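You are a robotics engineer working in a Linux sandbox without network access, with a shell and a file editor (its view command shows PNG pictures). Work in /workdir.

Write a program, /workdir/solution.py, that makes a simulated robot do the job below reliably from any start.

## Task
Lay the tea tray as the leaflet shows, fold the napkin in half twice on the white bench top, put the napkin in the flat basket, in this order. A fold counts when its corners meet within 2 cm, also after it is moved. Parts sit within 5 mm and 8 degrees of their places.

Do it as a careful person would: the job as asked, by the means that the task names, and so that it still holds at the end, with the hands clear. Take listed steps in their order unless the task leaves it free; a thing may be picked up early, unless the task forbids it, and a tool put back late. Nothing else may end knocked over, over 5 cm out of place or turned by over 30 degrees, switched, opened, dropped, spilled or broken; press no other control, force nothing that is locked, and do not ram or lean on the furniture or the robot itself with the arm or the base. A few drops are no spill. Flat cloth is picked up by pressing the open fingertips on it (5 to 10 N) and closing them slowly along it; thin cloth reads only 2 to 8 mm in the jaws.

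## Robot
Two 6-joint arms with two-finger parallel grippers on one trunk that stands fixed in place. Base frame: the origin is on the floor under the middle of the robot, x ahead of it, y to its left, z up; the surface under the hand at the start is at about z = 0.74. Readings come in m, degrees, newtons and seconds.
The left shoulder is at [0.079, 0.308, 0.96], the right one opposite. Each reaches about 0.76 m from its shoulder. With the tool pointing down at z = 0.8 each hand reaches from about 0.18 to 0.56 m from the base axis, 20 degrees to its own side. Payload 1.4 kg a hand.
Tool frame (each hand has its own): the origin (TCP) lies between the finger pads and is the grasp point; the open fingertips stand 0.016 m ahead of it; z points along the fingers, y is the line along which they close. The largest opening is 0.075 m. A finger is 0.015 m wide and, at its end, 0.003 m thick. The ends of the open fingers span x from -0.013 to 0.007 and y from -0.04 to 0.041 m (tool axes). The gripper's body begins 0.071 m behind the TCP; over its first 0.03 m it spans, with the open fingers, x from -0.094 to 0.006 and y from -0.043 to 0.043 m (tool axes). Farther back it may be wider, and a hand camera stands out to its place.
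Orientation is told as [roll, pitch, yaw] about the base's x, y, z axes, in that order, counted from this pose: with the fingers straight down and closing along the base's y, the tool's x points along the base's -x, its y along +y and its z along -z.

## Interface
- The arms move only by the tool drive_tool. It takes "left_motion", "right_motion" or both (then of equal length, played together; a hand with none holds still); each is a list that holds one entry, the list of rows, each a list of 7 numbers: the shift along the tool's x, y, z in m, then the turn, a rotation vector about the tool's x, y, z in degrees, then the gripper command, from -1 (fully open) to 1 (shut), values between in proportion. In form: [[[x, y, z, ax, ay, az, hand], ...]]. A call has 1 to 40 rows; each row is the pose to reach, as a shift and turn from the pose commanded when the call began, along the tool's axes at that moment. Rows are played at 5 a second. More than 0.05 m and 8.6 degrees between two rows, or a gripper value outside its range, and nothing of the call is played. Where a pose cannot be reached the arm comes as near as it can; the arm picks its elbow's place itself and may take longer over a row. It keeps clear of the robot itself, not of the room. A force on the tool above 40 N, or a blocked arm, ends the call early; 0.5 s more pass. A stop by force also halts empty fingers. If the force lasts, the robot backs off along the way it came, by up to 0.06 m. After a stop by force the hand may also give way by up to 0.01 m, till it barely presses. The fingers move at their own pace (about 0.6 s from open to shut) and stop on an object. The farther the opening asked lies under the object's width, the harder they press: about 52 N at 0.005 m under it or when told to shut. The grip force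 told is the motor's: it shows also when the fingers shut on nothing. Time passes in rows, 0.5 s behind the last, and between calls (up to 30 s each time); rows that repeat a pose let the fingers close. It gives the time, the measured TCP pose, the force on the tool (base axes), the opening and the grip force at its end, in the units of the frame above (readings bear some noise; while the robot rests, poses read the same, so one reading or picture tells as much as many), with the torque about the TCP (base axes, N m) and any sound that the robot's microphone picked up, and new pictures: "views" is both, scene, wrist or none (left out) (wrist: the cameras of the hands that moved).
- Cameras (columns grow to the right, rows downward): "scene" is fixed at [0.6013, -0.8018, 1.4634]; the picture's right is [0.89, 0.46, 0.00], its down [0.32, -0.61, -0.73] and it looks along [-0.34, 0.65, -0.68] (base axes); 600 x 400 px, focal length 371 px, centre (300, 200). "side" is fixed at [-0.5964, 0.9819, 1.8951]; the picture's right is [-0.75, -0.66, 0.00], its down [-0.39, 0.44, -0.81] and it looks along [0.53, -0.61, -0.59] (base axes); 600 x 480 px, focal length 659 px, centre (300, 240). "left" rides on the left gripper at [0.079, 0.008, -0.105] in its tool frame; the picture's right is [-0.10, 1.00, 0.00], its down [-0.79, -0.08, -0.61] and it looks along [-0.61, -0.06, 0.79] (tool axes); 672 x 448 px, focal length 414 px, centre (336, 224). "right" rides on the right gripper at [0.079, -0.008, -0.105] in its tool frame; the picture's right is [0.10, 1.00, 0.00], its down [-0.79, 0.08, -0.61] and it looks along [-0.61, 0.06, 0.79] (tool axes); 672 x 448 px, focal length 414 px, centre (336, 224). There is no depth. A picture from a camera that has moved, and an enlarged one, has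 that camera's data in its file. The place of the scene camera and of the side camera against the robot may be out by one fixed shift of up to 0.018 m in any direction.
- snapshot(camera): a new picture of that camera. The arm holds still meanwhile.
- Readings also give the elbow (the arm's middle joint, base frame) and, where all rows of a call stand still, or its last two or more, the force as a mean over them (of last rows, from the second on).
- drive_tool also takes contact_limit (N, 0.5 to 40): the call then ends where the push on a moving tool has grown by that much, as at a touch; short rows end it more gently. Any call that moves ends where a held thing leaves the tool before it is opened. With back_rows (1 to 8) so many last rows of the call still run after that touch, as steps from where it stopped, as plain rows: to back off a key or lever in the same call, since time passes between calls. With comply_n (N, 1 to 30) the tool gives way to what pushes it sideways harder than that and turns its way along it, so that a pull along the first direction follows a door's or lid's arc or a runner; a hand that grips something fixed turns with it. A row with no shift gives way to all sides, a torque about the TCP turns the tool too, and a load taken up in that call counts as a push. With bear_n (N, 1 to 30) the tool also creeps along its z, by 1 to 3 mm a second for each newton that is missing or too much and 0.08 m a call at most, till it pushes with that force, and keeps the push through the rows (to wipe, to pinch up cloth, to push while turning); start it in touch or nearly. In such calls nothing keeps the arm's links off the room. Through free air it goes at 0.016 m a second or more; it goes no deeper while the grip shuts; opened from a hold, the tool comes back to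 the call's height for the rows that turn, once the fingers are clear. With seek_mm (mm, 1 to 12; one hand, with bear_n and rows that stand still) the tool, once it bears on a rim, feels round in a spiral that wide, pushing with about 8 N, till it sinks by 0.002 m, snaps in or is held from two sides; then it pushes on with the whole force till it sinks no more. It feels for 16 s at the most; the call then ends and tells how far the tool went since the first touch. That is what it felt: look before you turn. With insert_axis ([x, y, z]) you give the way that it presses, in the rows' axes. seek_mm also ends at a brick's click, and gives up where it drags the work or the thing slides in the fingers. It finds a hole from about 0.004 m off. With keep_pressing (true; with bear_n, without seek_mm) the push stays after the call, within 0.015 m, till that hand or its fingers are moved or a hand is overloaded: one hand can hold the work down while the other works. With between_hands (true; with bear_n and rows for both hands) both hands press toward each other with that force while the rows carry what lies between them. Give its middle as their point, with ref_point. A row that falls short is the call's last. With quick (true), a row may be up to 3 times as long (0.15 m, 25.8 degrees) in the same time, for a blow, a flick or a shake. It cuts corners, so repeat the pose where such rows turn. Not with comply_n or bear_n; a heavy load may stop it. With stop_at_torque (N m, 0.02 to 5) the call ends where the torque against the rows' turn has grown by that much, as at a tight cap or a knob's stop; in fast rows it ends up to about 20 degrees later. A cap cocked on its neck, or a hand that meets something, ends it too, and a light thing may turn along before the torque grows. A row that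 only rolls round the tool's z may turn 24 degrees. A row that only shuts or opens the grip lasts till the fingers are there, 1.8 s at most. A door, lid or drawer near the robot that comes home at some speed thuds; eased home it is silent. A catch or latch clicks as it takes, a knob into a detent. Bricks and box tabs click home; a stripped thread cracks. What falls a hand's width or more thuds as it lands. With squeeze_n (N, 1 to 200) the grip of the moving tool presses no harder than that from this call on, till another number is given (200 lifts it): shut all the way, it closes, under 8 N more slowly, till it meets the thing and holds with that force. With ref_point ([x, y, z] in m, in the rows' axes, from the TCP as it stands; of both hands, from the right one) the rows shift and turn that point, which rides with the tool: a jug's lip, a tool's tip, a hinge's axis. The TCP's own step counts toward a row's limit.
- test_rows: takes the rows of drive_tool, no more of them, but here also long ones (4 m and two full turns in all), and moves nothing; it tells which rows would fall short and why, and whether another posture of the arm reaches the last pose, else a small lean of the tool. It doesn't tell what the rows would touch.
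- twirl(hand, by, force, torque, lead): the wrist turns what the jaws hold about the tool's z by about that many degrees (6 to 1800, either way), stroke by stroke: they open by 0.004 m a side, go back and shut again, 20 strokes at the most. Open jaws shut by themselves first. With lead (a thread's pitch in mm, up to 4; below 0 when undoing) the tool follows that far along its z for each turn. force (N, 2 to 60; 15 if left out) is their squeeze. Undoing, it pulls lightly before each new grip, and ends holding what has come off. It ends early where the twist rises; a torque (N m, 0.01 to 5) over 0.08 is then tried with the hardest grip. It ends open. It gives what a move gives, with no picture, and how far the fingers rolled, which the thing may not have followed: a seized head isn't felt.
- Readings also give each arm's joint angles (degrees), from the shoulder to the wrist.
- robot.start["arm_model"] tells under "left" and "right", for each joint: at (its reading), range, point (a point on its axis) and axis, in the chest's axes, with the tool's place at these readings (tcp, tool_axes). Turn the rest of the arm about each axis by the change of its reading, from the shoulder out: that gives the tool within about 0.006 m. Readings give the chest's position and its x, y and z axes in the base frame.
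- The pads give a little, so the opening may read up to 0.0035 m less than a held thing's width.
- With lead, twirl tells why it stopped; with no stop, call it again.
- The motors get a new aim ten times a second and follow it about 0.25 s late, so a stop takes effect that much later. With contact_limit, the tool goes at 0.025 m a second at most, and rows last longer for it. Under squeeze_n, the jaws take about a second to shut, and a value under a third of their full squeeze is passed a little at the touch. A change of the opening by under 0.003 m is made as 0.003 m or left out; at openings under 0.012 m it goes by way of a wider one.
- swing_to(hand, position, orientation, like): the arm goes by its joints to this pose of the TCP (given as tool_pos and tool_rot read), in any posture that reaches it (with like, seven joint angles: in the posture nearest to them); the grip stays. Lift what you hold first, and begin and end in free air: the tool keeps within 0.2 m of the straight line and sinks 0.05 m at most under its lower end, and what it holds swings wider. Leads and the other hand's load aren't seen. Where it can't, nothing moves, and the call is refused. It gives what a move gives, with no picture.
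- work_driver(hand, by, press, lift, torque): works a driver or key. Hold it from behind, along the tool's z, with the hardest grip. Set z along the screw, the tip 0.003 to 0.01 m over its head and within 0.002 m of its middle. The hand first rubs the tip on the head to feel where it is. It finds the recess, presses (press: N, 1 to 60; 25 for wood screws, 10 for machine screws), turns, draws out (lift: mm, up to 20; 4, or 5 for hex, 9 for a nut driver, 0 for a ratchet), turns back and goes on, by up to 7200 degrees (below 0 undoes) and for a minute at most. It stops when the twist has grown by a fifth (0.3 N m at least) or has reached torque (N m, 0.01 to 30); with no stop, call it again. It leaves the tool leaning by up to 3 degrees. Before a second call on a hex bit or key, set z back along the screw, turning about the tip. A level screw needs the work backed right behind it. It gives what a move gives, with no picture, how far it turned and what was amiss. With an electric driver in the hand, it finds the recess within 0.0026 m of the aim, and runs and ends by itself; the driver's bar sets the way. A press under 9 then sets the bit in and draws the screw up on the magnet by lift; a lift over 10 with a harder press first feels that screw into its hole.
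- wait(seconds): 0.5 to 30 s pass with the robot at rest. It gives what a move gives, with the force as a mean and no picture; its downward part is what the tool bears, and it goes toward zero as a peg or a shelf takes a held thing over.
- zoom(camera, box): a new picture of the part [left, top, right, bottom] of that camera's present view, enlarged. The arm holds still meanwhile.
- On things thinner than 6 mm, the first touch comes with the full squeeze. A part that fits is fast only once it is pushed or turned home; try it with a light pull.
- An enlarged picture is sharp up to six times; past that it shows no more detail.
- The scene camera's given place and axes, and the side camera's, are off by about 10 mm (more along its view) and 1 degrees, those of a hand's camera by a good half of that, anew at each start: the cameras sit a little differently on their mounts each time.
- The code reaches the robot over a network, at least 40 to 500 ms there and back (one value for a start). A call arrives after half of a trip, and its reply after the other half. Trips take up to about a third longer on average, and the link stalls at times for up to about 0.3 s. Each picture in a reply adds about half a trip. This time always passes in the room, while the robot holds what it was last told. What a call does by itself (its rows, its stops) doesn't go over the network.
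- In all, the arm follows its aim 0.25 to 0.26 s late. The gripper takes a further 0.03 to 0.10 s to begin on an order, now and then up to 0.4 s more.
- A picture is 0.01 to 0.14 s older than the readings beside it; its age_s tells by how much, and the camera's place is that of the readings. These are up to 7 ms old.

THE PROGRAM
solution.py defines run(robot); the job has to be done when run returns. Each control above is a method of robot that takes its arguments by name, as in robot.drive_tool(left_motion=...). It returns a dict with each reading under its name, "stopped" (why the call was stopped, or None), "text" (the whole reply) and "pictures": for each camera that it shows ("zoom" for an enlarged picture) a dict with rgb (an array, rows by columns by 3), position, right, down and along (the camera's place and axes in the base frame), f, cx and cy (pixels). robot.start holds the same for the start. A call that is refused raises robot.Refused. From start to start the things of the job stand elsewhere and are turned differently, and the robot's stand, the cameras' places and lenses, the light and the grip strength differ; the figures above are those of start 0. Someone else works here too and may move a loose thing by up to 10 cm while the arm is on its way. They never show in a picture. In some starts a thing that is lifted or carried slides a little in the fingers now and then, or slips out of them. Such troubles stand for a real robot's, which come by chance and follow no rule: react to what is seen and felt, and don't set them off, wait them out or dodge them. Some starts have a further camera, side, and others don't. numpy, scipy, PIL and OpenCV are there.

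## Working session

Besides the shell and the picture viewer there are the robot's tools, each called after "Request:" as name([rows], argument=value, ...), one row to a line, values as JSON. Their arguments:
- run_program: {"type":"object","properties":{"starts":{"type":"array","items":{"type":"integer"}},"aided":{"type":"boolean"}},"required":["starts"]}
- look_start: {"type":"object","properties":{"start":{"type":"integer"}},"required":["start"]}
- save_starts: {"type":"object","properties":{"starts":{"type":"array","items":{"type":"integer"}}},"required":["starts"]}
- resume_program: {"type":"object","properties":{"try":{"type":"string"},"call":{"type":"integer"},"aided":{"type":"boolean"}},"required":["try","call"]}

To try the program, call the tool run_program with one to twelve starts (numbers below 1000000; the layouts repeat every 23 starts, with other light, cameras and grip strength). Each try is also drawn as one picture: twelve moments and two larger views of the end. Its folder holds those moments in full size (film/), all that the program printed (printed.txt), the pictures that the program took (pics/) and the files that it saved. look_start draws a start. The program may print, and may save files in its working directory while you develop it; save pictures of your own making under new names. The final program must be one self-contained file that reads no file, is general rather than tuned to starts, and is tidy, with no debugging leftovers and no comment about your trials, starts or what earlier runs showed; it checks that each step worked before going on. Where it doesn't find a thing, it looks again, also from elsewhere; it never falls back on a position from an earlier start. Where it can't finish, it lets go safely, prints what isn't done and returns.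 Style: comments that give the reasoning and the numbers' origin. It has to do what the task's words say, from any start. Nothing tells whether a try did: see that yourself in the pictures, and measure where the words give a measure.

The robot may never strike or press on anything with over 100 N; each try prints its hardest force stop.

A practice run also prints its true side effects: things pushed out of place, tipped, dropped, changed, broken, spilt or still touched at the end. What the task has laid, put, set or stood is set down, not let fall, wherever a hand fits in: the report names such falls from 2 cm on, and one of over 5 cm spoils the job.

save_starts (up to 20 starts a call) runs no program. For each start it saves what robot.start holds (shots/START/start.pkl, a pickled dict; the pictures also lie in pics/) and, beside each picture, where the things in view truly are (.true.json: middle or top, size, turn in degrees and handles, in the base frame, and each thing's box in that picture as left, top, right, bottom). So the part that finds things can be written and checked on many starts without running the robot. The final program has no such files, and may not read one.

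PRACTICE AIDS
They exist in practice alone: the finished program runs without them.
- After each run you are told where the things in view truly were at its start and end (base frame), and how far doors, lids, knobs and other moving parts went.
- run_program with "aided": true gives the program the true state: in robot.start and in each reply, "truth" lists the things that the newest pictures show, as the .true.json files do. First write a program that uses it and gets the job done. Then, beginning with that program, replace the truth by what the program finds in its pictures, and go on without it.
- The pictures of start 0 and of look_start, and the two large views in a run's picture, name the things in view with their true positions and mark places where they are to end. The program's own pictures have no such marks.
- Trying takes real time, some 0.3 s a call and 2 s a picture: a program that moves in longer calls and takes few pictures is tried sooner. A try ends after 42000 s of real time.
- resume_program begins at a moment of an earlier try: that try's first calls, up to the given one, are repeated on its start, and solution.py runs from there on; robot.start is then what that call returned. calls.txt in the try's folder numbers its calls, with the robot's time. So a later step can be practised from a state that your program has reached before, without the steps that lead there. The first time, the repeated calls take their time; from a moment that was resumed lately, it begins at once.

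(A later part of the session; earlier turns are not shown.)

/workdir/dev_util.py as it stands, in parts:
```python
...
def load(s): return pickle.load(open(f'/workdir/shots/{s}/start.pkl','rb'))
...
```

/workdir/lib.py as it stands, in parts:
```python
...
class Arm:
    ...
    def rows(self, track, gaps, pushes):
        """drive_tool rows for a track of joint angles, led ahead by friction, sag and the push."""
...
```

```bash
cd /workdir; for s in 100 102 103 11 8 6 2 0 19 111 108 21; do echo -n "$s: "; sed -E 's/^[0-9]+ //' runs/029_start$s/trace.txt | grep -v "^halt" | cut -c1-90 | tr '\n' ';' | sed 's/;rehang/\n   rehang/g; s/0\.00//g; s/, /,/g'; echo; done
```

```text
100: FOLD [-4 3 0|302 302] [4 7 -1|302 302];A l 2.2 [-3 3 0|302 302] [0 -19 -25|243 247] [1 -4 -16|291 293];B r 2.0 [-4 22 0|291 293] [-5 18 -10|250 250] [1 20 0|294 289]
   rehang 0.046 [2,2];FOLD [0 -2 -9|299 292] [6 7 -1|299 292];C l 10.1 [0 -1 -9|299 292] [-49 -9 -56|247 292] [-1 0 -1|294 294];D r 2.5 [0 10 0|294 294] [0 5 -10|231 240] [-6 3 -18|269 288]
   rehang 0.046 [2,18];FOLD [-7 3 0|290 294] [4 1 -5|290 294];E l 2.0 [-7 3 0|290 294] [-40 1 -63|234 285] [9 -3 -5|286 288];F r 2.2 [-11 22 1|286 288] [-66 18 -47|210 282] [-20 19 2|257 284];a l 10.4 [-6 16 0|257 284] [-7 34 0|266 289] [-12 28 0|267 293];b r 1.8 [-14 18 -1|267 293] [-3 2 1|277 288] [0 10 2|281 292];
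102: FOLD [-4 1 0|302 302] [4 7 -1|302 302];G l 2.1 [-4 0 0|302 302] [-45 -9 -33|236 294] [4 -3 0|282 294];H r 2.1 [-15 38 0|282 294] [-3 39 17|240 244] [-14 38 -12|267 281]
   rehang 0.04 [21,18];FOLD [-6 8 0|295 293] [9 6 0|295 293];S l 1.8 [-7 7 0|295 293] [-27 -10 -46|272 291] [-7 17 0|292 290];A r 2.1 [9 6 0|292 290] [0 8 -3|241 249] [8 0 0|284 290]
   rehang 0.04 [18,18];FOLD [-25 27 0|284 289] [21 3 0|284 289];B l 0.0 [-27 25 0|284 289] [-8 33 0|291 279] [-8 33 0|291 279];C r 1.8 [21 2 0|291 279] [-27 2 -50|232 279] [24 0 0|287 282];c l 1.8 [-19 37 0|287 282] [-11 18 29|289 280] [-16 34 0|292 288];d r 1.8 [19 0 0|292 288] [-6 -10 -3|261 284] [20 -3 0|290 287];
103: FOLD [-11 27 0|302 303] [10 7 -1|302 303];D l 2.0 [-12 26 0|302 303] [-41 11 -44|232 291] [1 11 0|279 294];E r 1.6 [-15 43 0|279 294] [-3 41 -13|242 248] [0 32 3|289 290]
   rehang 0.054 [2,27];FOLD [-8 17 -1|293 284] [17 5 0|293 284];F l 2.0 [-7 17 -1|293 284] [-55 0 -15|233 288] [-42 13 0|246 292];G r 2.0 [-3 27 0|246 292] [-46 20 -56|199 291] [2 18 0|248 293]
   rehang 0.054 [2,23];FOLD [-11 20 2|293 278] [26 19 0|293 278];H l 2.0 [-11 19 2|293 278] [18 21 8|263 228] [6 32 0|291 275];S r 2.0 [10 23 0|291 275] [-6 -10 -44|272 272] [13 0 0|291 278];a l 0.0 [0 44 0|291 278] [0 44 0|291 278] [0 44 0|291 278];b r 2.0 [13 0 0|291 278] [55 -6 1|289 231] [63 12 1|293 230];
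11: FOLD [-5 2 0|301 303] [3 6 -1|301 303];A l 1.8 [-5 1 0|301 303] [-7 1 -9|239 254] [3 0 0|285 290];B r 1.8 [-7 16 0|285 290] [-31 17 -54|249 280] [-2 9 -20|282 284]
   rehang 0.046 [21,21];FOLD [-13 5 0|293 289] [17 -20 -6|293 289];C l 2.4 [-14 4 0|293 289] [-1 6 11|239 232] [-19 2 22|265 275];D r 1.8 [8 -7 -6|265 275] [-30 -16 -61|219 281] [0 -12 -11|250 288]
   rehang 0.046 [21,18];FOLD [-59 18 3|269 290] [40 -36 -8|269 290];E l 1.8 [-60 14 3|269 290] [0 9 51|278 242] [-45 18 3|280 288];F r 2.4 [37 -35 -8|280 288] [6 -7 26|185 227] [35 -22 -5|251 263];c l 1.8 [-47 23 2|251 263] [-37 10 0|282 294] [-35 28 1|285 294];d r 1.8 [26 -33 -5|285 294] [-2 -49 0|264 293] [29 -47 -3|285 293];
8: FOLD [-4 0 0|303 303] [4 8 -1|303 303];G l 2.2 [-3 0 0|303 303] [-66 0 -48|235 298] [-16 0 -2|284 298];H r 2.5 [3 6 -1|284 298] [1 18 -4|230 249] [15 5 0|288 295];stopped stopped in row 4 (right hand): the held thing left the tool; the commanded pose is;GAVE UP stopped;
6: FOLD [-18 26 0|301 302] [19 6 0|301 302];D l 1.9 [-20 24 0|301 302] [5 18 -2|270 251] [0 19 1|299 294];E r 1.1 [5 20 0|299 294] [-12 -4 -29|269 282] [8 5 -1|295 287]
   rehang 0.054 [16,18];FOLD [-9 13 0|295 291] [13 5 -1|295 291];F l 1.8 [-9 12 0|295 291] [-61 -8 -15|236 293] [-39 -21 0|259 293];G r 3.0 [2 21 0|259 293] [9 23 -7|211 237] [11 28 0|260 285]
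   rehang 0.054 [0.0,19];FOLD [-37 14 0|194 204] [22 27 -4|194 204];H l 0.0 [-39 2 0|194 204] [-2 5 0|233 205] [-2 5 0|233 205];stopped None;GAVE UP stopped;
2: FOLD [-24 25 0|299 302] [24 5 0|299 302];stopped stopped in row 4 (left hand): the held thing left the tool; the commanded pose is ;skip A stopped;B r 1.8 [19 4 0|302 283] [-29 -10 -59|231 284] [-6 -4 -6|255 287]
   rehang 0.046 [18,18];FOLD [-26 50 0|292 291] [31 -2 -3|292 291];C l 2.1 [-30 49 0|292 291] [23 17 35|275 227] [-20 37 16|292 288];D r 2.1 [25 0 -2|292 288] [-28 -7 -66|231 289] [30 -3 0|292 290]
   rehang 0.046 [18,18];FOLD [-37 62 1|296 292] [44 -2 -2|296 292];E l 1.5 [-39 60 1|296 292] [5 57 63|295 244] [-39 67 0|298 290];F r 1.8 [45 -3 0|298 290] [-23 5 0|190 270] [35 9 -1|260 282];a l 0.0 [-57 78 0|260 282] [-57 77 0|260 281] [-57 77 0|260 281];b r 1.8 [35 8 -1|260 281] [-1 -9 -1|240 276] [21 0 0|264 281];
0: FOLD [-5 1 0|302 303] [4 6 -1|302 303];G l 2.1 [-5 0 0|302 303] [-57 1 -52|247 301] [-15 -5 -3|284 300];H r 3.2 [0 7 -1|284 300] [2 8 -3|229 240] [0 7 -1|279 293]
   rehang 0.04 [18,18];FOLD [-14 2 -2|294 301] [7 -2 0|294 301];skip S the left arm does not reach that far;A r 2.3 [7 -1 0|296 301] [0 10 -4|231 253] [15 -8 0|287 295]
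   rehang 0.04 [18,16];FOLD [-8 -1 -1|293 261] [39 5 0|293 261];B l 1.6 [-7 -1 -1|293 261] [-41 -7 -50|255 260] [-4 1 0|287 264];C r 1.6 [27 10 0|287 264] [-30 7 -53|221 275] [36 0 0|289 276];c l 1.6 [-23 20 0|289 276] [-22 12 -11|292 296] [-20 24 0|295 297];d r 2.3 [17 5 0|295 297] [5 5 -9|245 258] [38 25 0|296 279];
19: FOLD [-7 12 0|302 303] [6 31 0|302 303];D l 1.8 [-6 12 0|302 303] [0 4 -11|242 253] [10 9 -9|294 296];E r 1.8 [-11 52 0|294 296] [-22 51 -55|264 284] [8 51 0|296 285]
   rehang 0.054 [2,2];FOLD [19 -5 0|298 290] [-12 66 0|298 290];F l 3.0 [19 -4 0|298 290] [29 -17 2|229 210] [11 -8 0|282 283];G r 1.8 [-12 65 0|282 283] [-22 48 -53|268 285] [3 44 0|296 287]
   rehang 0.054 [2,22];FOLD [12 -2 -2|290 297] [-21 68 0|290 297];H l 2.2 [13 -1 -2|290 297] [-29 -15 -75|237 286] [23 -11 -11|290 290];S r 1.6 [-24 74 0|290 290] [-50 53 -43|253 288] [-24 67 0|274 285];a l 2.0 [16 1 -14|274 285] [10 -14 -10|284 293] [15 -8 -18|285 294];b r 0.0 [-24 72 0|285 294] [-24 75 0|286 295] [-24 75 0|286 295];
111: FOLD [-5 0 0|302 303] [4 8 -1|302 303];A l 1.9 [-5 0 0|302 303] [-1 -9 -7|247 251] [3 1 -8|294 296];B r 1.9 [-4 20 0|294 296] [-4 16 -12|251 254] [1 19 0|295 292]
   rehang 0.046 [19,19];FOLD [9 -3 0|296 261] [25 24 0|296 261];C l 1.9 [9 -3 0|296 261] [1 3 -21|219 221] [18 1 -9|286 273];D r 2.4 [-4 59 0|286 273] [23 54 -4|266 228] [6 51 1|289 270];stopped stopped in row 4 (right hand): the held thing left the tool; the commanded pose is;GAVE UP stopped;
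108: FOLD [-3 -3 -1|302 303] [2 7 -1|302 303];G l 2.1 [-2 -3 -1|302 303] [-62 -1 -46|236 299] [-15 -5 -2|283 299];H r 3.5 [0 7 -1|283 299] [2 7 -3|234 242] [0 4 -1|285 295]
   rehang 0.04 [19,21];FOLD [-20 -1 -1|293 301] [12 -26 0|293 301];S l 2.6 [-21 0 -1|293 301] [-18 0 -6|265 273] [-16 7 -8|284 290];A r 2.0 [10 -22 0|284 290] [-44 -12 -54|231 294] [9 -22 0|287 297]
   rehang 0.04 [2,18];FOLD [-9 -2 -1|290 298] [1 -2 -11|290 298];B l 1.6 [-8 -2 -1|290 298] [-30 -10 -48|237 279] [9 0 0|275 280];C r 2.3 [-14 25 -3|275 280] [0 15 -34|230 229] [-6 20 -14|267 274];a l 2.2 [-1 10 0|267 274] [0 0 2|269 270] [0 5 1|286 286];b r 1.9 [0 12 -4|286 286] [10 22 -2|289 283] [10 27 0|290 284];
21: FOLD [-4 1 0|301 301] [4 10 0|301 301];skip D the hands do not reach the napkin there;stopped stopped in row 4 (right hand): the held thing left the tool; the commanded pose is;skip E stopped
   rehang 0.054 [2,2];FOLD [-8 -55 -1|291 285] [13 8 -1|291 285];F l 2.7 [-6 -56 -1|291 285] [-14 -46 0|229 245] [-12 -48 1|277 291];G r 0.0 [0 5 0|277 291] [0 6 0|278 291] [0 6 0|278 291]
   rehang 0.054 [6,25];FOLD [-9 2 -2|290 298] [6 36 0|290 298];skip H the hands do not reach the napkin there;S r 2.0 [1 37 0|290 298] [-17 -4 -48|268 296] [0 28 0|289 300];skip c the hands do not reach the napkin there;d r 2.5 [1 28 0|289 300] [6 -1 4|272 277] [-2 21 0|283 297];
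```

```bash
cd /workdir
cat > t48.py <<'EOF'
import pickle,glob,sys,numpy as np
for d in sorted(glob.glob('runs/02[789]_start*'))if len(sys.argv)<2 else sorted(glob.glob('runs/%s_start*'%sys.argv[1])):
    L=pickle.load(open(d+'/log.pkl','rb'))['log']; rows=[]
    for e in L:
        t=[t for t in e['r'].get('truth',[]) if t['name']=='napkin']
        if t and e['call']=='drive_tool': rows.append((e,t[0],np.array(t[0]['own_corners'])*1e3))
    k=next(i for i,(e,t,C) in enumerate(rows) if t['top_z']>.86); C0=rows[0][2]
    # pinched: how far each corner has come along the napkin's own x
    ax=(C0[3]+C0[2]-C0[0]-C0[1]); ax/=np.linalg.norm(ax); P=(rows[k-1][2]-C0)@ax
    H=rows[k][2]; out=d[5:].replace('_start',' ').ljust(8)+'in L %d %d R %d %d'%(P[0],-P[3],P[1],-P[2])+' top %d'%(rows[k-1][1]['top_z']*1e3-740)
    v=H[0]+H[3]-H[1]-H[2]; v[2]=0; v/=np.linalg.norm(v); u=np.cross(v,[0,0,1])
    out+=' | hang dz %d %d  flare %d %d  lat %d %d z %d'%(H[0,2]-H[3,2],H[1,2]-H[2,2],(H[3]-H[0])@u,(H[2]-H[1])@u,(H[3]-H[0])@v,(H[2]-H[1])@v,H[:,2].min()-740)
    H=rows[k+1][2]; out+=' | laid %d %d lat %d'%((H[3]-H[0])@u,(H[2]-H[1])@u,(H[3]-H[0])@v)
    print(out)
EOF
python3 t48.py
```

```text
027 0   in L 24 25 R 21 20 top 31 | hang dz -5 0  flare 11 3  lat -4 -2 z 14 | laid 18 4 lat 2
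027 103 in L 27 21 R 18 24 top 27 | hang dz -5 5  flare 13 31  lat -5 -7 z 16 | laid 10 12 lat -7
027 104 in L 25 24 R 19 27 top 30 | hang dz -7 -7  flare 3 5  lat -7 -6 z 15 | laid -2 0 lat -7
027 108 in L 23 24 R 27 20 top 30 | hang dz -4 -4  flare 7 13  lat -8 -5 z 14 | laid 0 1 lat -5
027 111 in L 28 21 R 19 24 top 27 | hang dz -6 -8  flare 0 12  lat -5 -5 z 11 | laid -1 0 lat -6Traceback (most recent call last):
  File "/workdir/t48.py", line 7, in <module>
    k=next(i for i,(e,t,C) in enumerate(rows) if t['top_z']>.86); C0=rows[0][2]
StopIteration
```

```bash
cd /workdir && ls && wc -l src/*.py exp/*.py
```

```text
build.sh
cal1.py
cal2.py
cal3.py
cal4.py
caldata.pkl
caldata2.pkl
dev_util.py
exp
fake.py
fing.pkl
fing.py
fr.py
lay.py
leaf.pkl
lib.py
mk.sh
pics
runs
seq.py
sh.py
shapes.pkl
shapeviews.pkl
shots
show.py
shp.py
shpfit.py
shut.py
solution.py
src
start0
stops.py
sv.py
t1.py
t10.py
t11.py
t12.py
t13.py
t14.py
t15.py
t16.py
t17.py
t18.py
t19.py
t2.py
t20.py
t21.py
t22.py
t23.py
t24.py
t25.py
t26.py
t27.py
t28.py
t29.py
t3.py
t30.py
t31.py
t32.py
t33.py
t34.py
t35.py
t36.py
t4.py
t40.py
t41.py
t42.py
t43.py
t44.py
t45.py
t46.py
t47.py
t48.py
t5.py
t6.py
t7.py
t8.py
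t9.py
tr.sh
v
    72 src/10_geometry.py
   147 src/20_arm.py
    94 src/25_body.py
   120 src/30_view.py
   243 src/35_calibrate.py
    98 src/40_shapes.py
   225 src/45_parts.py
    40 src/47_leaflet.py
   209 src/50_room.py
   113 src/60_survey.py
   385 src/70_tray.py
   144 src/80_napkin.py
    24 exp/a.py
    24 exp/b.py
    55 exp/base.py
    47 exp/c.py
     1 exp/cals.py
    40 exp/common.py
    19 exp/d.py
    26 exp/devlog.py
    30 exp/e.py
    22 exp/f.py
   115 exp/fold.py
    11 exp/g.py
    87 exp/h.py
   106 exp/i.py
    39 exp/j.py
    87 exp/k.py
    25 exp/kin.py
    11 exp/l.py
    98 exp/m.py
    58 exp/n.py
    21 exp/nap.py
    78 exp/o.py
    25 exp/p.py
   117 exp/pinch.py
    64 exp/q.py
    78 exp/r.py
    59 exp/s.py
  3257 total
```

```bash
cd /workdir && cat exp/fold.py
```

```text
def rep(s,ps): trace(s,*[x for p in ps for x in (p.arm.side[0],int(round(np.degrees(p.tilt))),((p.arm.tips()-p.tips)@np.c_[np.cross(p.inward,UP),p.inward,UP]*1e3).round(1),'roll %.1f'%np.degrees(np.arcsin(p.arm.pose()[1][:,1]@UP*np.sign(p.arm.pose()[1][:,1]@p.inward))),p.arm.force[2],p.arm.gap)])
def raised(ps,by): return [p.shifted(by*UP) for p in ps]
def move(room,stages,*a,**k):
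    if not move_pinches(room,stages,*a,**k): trace('stopped',LOG[0].last['stopped']); raise Trouble('stopped')
    return stages[-1]
def descend(room,ps):
    room.body.settle([p.arm for p in ps],.001,3); move(room,[raised(ps,.012),raised(ps,-.004)],.004)
def approach(room,ps,gap,down=True):
    B=room.body; up=raised(ps,.05)
    if len(ps)==1: room.park(B.other(ps[0].arm))
    order=sorted(up,key=lambda p:-room.gauge(p.arm)(p.posture(),gap))
    if len(ps)>1 and room.gauge(order[0].arm)(order[0].posture(),gap)<.015: room.park(order[1].arm)
    for p in order:
        if not room.go(p.arm,p.posture(),gap): raise Trouble('no way to hover')
    move(room,[up,raised(ps,.012)],.012)
    if down: descend(room,ps)
def bear(room,ps,force,pushes=None):
    """press; the goal's height follows the reading"""
    pushes=pushes or {p.arm:0. for p in ps}
    for k in range(4):
        if k and all(abs(p.arm.force[2]-force)<2 for p in ps): break
        level=[p._replace(tips=at_height(p.tips,p.arm.tips()[2]-.001)) for p in ps]
        more={p.arm:float(np.clip(pushes[p.arm]+force-p.arm.force[2],0,20)) for p in ps}
        n=4+int(max(abs(more[a]-pushes[a]) for a in more)>6)
        drags={p.arm:p.arm.drag for p in ps}
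        for p in level: p.arm.goal=p.posture(p.arm.goal)
        move(room,[level,level],count=n,pushes={a:np.r_[np.linspace(pushes[a],more[a],n-1)[1:],more[a],more[a]] for a in more},squeeze_n=200)
        ps,pushes=level,more
    return [p._replace(tips=at_height(p.tips,p.arm.tips()[2]-.001)) for p in ps],pushes
def ease_off(room,ps,pushes):
    move(room,[ps,ps],count=3,pushes={a:v*np.array([.66,.33,0]) for a,v in pushes.items()},squeeze_n=200)
    room.floor={**getattr(room,'floor',{}),**{p.arm:p.arm.tips()[2]-.001 for p in ps}}
    return move(room,[ps,raised(ps,.012)],.004)
def nip(room,ps,force,squeeze=30):
    for _ in range(3):
        ps,pushes=bear(room,ps,force); rep('press',ps)
        if move_pinches(room,[ps,ps],count=1,gaps={p.arm:0 for p in ps},pushes=pushes,squeeze_n=squeeze) and move_pinches(room,[ps,ps],count=3,pushes=pushes,squeeze_n=200): break
        for p in ps: p.arm.jaws=max(p.arm.gap,0)
        rep('halt',ps)
    rep('shut',ps); ps=ease_off(room,ps,pushes); trace('up',[p.arm.gap for p in ps]); return ps
def pinch_up(room,ps,gap,force=10,squeeze=30):
    approach(room,ps,gap); return nip(room,ps,force,squeeze)
def plough(room,ps,gap,force=9,style='step',step=.0022,most=10,share=1.):
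    """ps: tips midway between the open fingers"""
    ps=[p._replace(roll=np.arcsin(step/gap)) for p in ps]; approach(room,ps,gap); ps,pushes=bear(room,ps,force); rep('press',ps); start=ps
    def at(g):
        roll=min(np.arcsin(step/max(g,.008)),rad(most))
        return [p._replace(roll=roll,tips=p.tips+share*(gap-g)/2*p.inward+(g*np.sin(roll)-step)/2*UP) for p in start]
    if style=='step':
        now=gap
        for _ in range(4):
            gs=np.linspace(now,.013,max(2,int((now-.013)/.004)+1))
            if now<.016 or move_pinches(room,[at(g) for g in gs],count=1,gaps={p.arm:np.r_[gs[1:]] for p in ps},pushes=pushes): break
            now=max(p.arm.gap for p in ps); rep('halt',ps); pushes=bear(room,at(now),force)[1]
        rep('13',at(.013)); nap(LOG[0],'ploughed')
        move(room,[at(.013),at(.004)],count=1,gaps={p.arm:0 for p in ps},pushes=pushes,squeeze_n=30)
    else:
        gs=np.r_[np.linspace(gap,.004,4),.004,.004]
        move(room,[at(g) for g in gs],count=1,gaps={p.arm:[gap,0,0,0,0] for p in ps},pushes=pushes,squeeze_n=30)
    ps=at(.004); rep('shut',ps); ps=ease_off(room,ps,pushes); trace('up',[p.arm.gap for p in ps]); return ps

FREE=(0,12,-12,24,-24,34,-34)
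def plan(room,marks,half,gap,limit=113):
    """marks: (middle with height, angle, rolls); constant tilts"""
    arms=room.body.arms; G={a:room.gauge(a,alone=True) for a in arms}; memo={}
    def way(a,tilt,side):
        if (a,tilt,side) not in memo:
            found=[]; last=0
            for k,(mid,ang,rolls) in enumerate(marks):
                for roll in sorted(rolls,key=lambda r:abs(r-rolls[0])+abs(r-last)*.5):
                    p=Pinch(a,mid+a.sign*half*flat(ang+np.pi/2),ang-side*np.pi/2,side,rad(tilt),rad(roll)); q=p.posture()
                    if q is not None and q[2]>rad(38) and abs(q[5])<rad(limit) and G[a](q,gap if k==0 else 0.)>.003: found.append((p,arm_balls(a,q,gap if k==0 else .03))); last=roll; break
                else: found=None; break
            memo[a,tilt,side]=found
        return memo[a,tilt,side]
    for sides,t in product(((1,-1),(1,1),(-1,-1))[:1 if half<.08 else 3],sorted(product((0,8,16,24,32,40),repeat=2),key=lambda t:np.hypot(*t))):
        if half<.08 and sum(t)<40: continue
        if any(abs(wrapped(ang-s*np.pi/2-a.bearing(mid+a.sign*half*flat(ang+np.pi/2))[0]))>rad(140) for a,s in zip(arms,sides) for mid,ang,_ in marks): continue
        l=way(arms[0],t[0],sides[0]); r=l and way(arms[1],t[1],sides[1])
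        if r and min(between(x[1],y[1]) for x,y in zip(l,r))>.01: return [(x[0],y[0]) for x,y in zip(l,r)]
def floored(room,st): return [[p.shifted((room.floor[p.arm]-BENCH)*UP) for p in ps] for ps in st]
def lay_marks(middle,ang,d,L=.133):
    u=d*flat(ang); end=middle+(L-.076)*u
    return [(at_height(end-a*u,BENCH+z),ang,FREE if z>.03 else (0,)) for a,z in [(L+.034,L+.014),(L+.019,L+.004),(L-.006,L-.006),(L-.041,L-.034),(.025,.045),(.01,.018),(0,.01)]]
def free_room(room,middle,ang,half,near):
    t=np.linspace(-1,1,25); P=np.vstack([np.c_[t,0*t+s][:,::w] for s in(-1,1) for w in(-1,1)])*half@about_z(ang)[:2,:2].T+middle[:2]; P=np.insert(P,2,BENCH,axis=1)
    gaps=[(abs(m.local(P)[:,:2])-h).max(axis=1).min() for m,h in((room.tray,TRAY_HALF),(room.basket,BASKET_HALF))]
    gaps+=[cdist(P[:,:2],p.at(p.kind.shape.skin[::5])[:,:2]).min() for p in room.parts]
    return min(*gaps,P[:,0].min()-near+.015)
def end_mark(middle,ang,inside=.017):
    a2=ang-np.sign(ang)*np.pi/2; return at_height(middle-(.152-inside)*flat(a2),BENCH+.001),a2,(2,)
def plan_first(room,centre,ang0,half,ds=(-1,)):
    options=[(np.array([x,y,BENCH]),rad(al)*s) for al in(45,50,55,60,70) for s in(1,-1) for x in np.arange(.345,.44,.015) for y in centre[1]+np.arange(-.08,.081,.02)]
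    options=[(abs(m[0]-.38)+.4*abs(m[1]+.04*np.sign(a))+.1*abs(abs(a)-rad(50+120*abs(centre[1])))+2*max(0,.03-s),m,a) for m,a in options for s in [free_room(room,m,a,np.array([.08,.152]),min(.235,centre[0]-.16))] if s>.008]
    for k,(_,m,a) in enumerate(sorted(options,key=lambda o:o[0])[:120]):
        if not all(plan(room,[(m+[x,y,.001],a-np.sign(a)*rad(90+2),(0,))],.055,.064,111) for x,y in((.012,.012),(.012,-.012),(-.012,0))): continue
        for d in ds:
            lay=lay_marks(m,a,d); top=at_height(centre,lay[0][0][2]); off=(lay[-1][0]+.022*d*flat(a),a,(0,)); first=(at_height(centre,BENCH+.001),ang0,(0,))
            if not plan(room,[first,off,lay[0]],half,.055): continue
            st=plan(room,[first,(at_height(centre,BENCH+.07),ang0,FREE)]+[(top+t*(lay[0][0]-top),ang0+t*(a-ang0),FREE) for t in(0,.5)]+lay+[off],half,.055)
            if st: trace('FIRST',m,round(np.degrees(a)),d,k,[p.side for p in st[0]],[round(np.degrees(p.tilt)) for p in st[0]]); return st[:-1],m,a,d
    raise Trouble('no plan')
def let_go(room,ps,u,level,gap=.04,forward=.02):
    low=[p._replace(tips=at_height(p.tips,room.floor[p.arm]+level)) for p in ps]; move(room,[ps,low],.004)
    wide=[p.shifted((gap/2*np.cos(p.roll))*u+gap/2*abs(np.sin(p.roll))*UP) for p in low] if forward<=.02 else [p.shifted(gap/2*abs(np.sin(p.roll))*UP-gap/2*np.cos(p.roll)*u*.0) for p in low]
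    gs=np.linspace(.012,gap,max(2,int(gap/.007))); move(room,[low,wide],count=len(gs),gaps={p.arm:gs for p in ps})
    if forward>.02: nap(LOG[0],'open'); wide=move(room,[wide,[p.shifted(forward*u) for p in wide]],.008)
    return move(room,[wide,raised(wide,.025)],.008)

def fingertip(room,arm,spot,u,reach=.03):
    G=room.gauge(arm,alone=True); home=heading(u)-arm.sign*np.pi/2*np.sign(u[0])
    for swing,tilt in sorted(product(range(-90,91,15),range(0,41,8)),key=lambda o:abs(o[0])+2*o[1]):
        p=Pinch(arm,spot,wrapped(home+rad(swing)),1,rad(tilt),0.); qs=[p.shifted(s).posture() for s in(reach*u,-reach*u,.06*UP)]
        if all(q is not None and q[2]>rad(44) and abs(q[5])<rad(110) and G(q,0.)>.003 for q in qs): return p
    raise Trouble('no fingertip')
```

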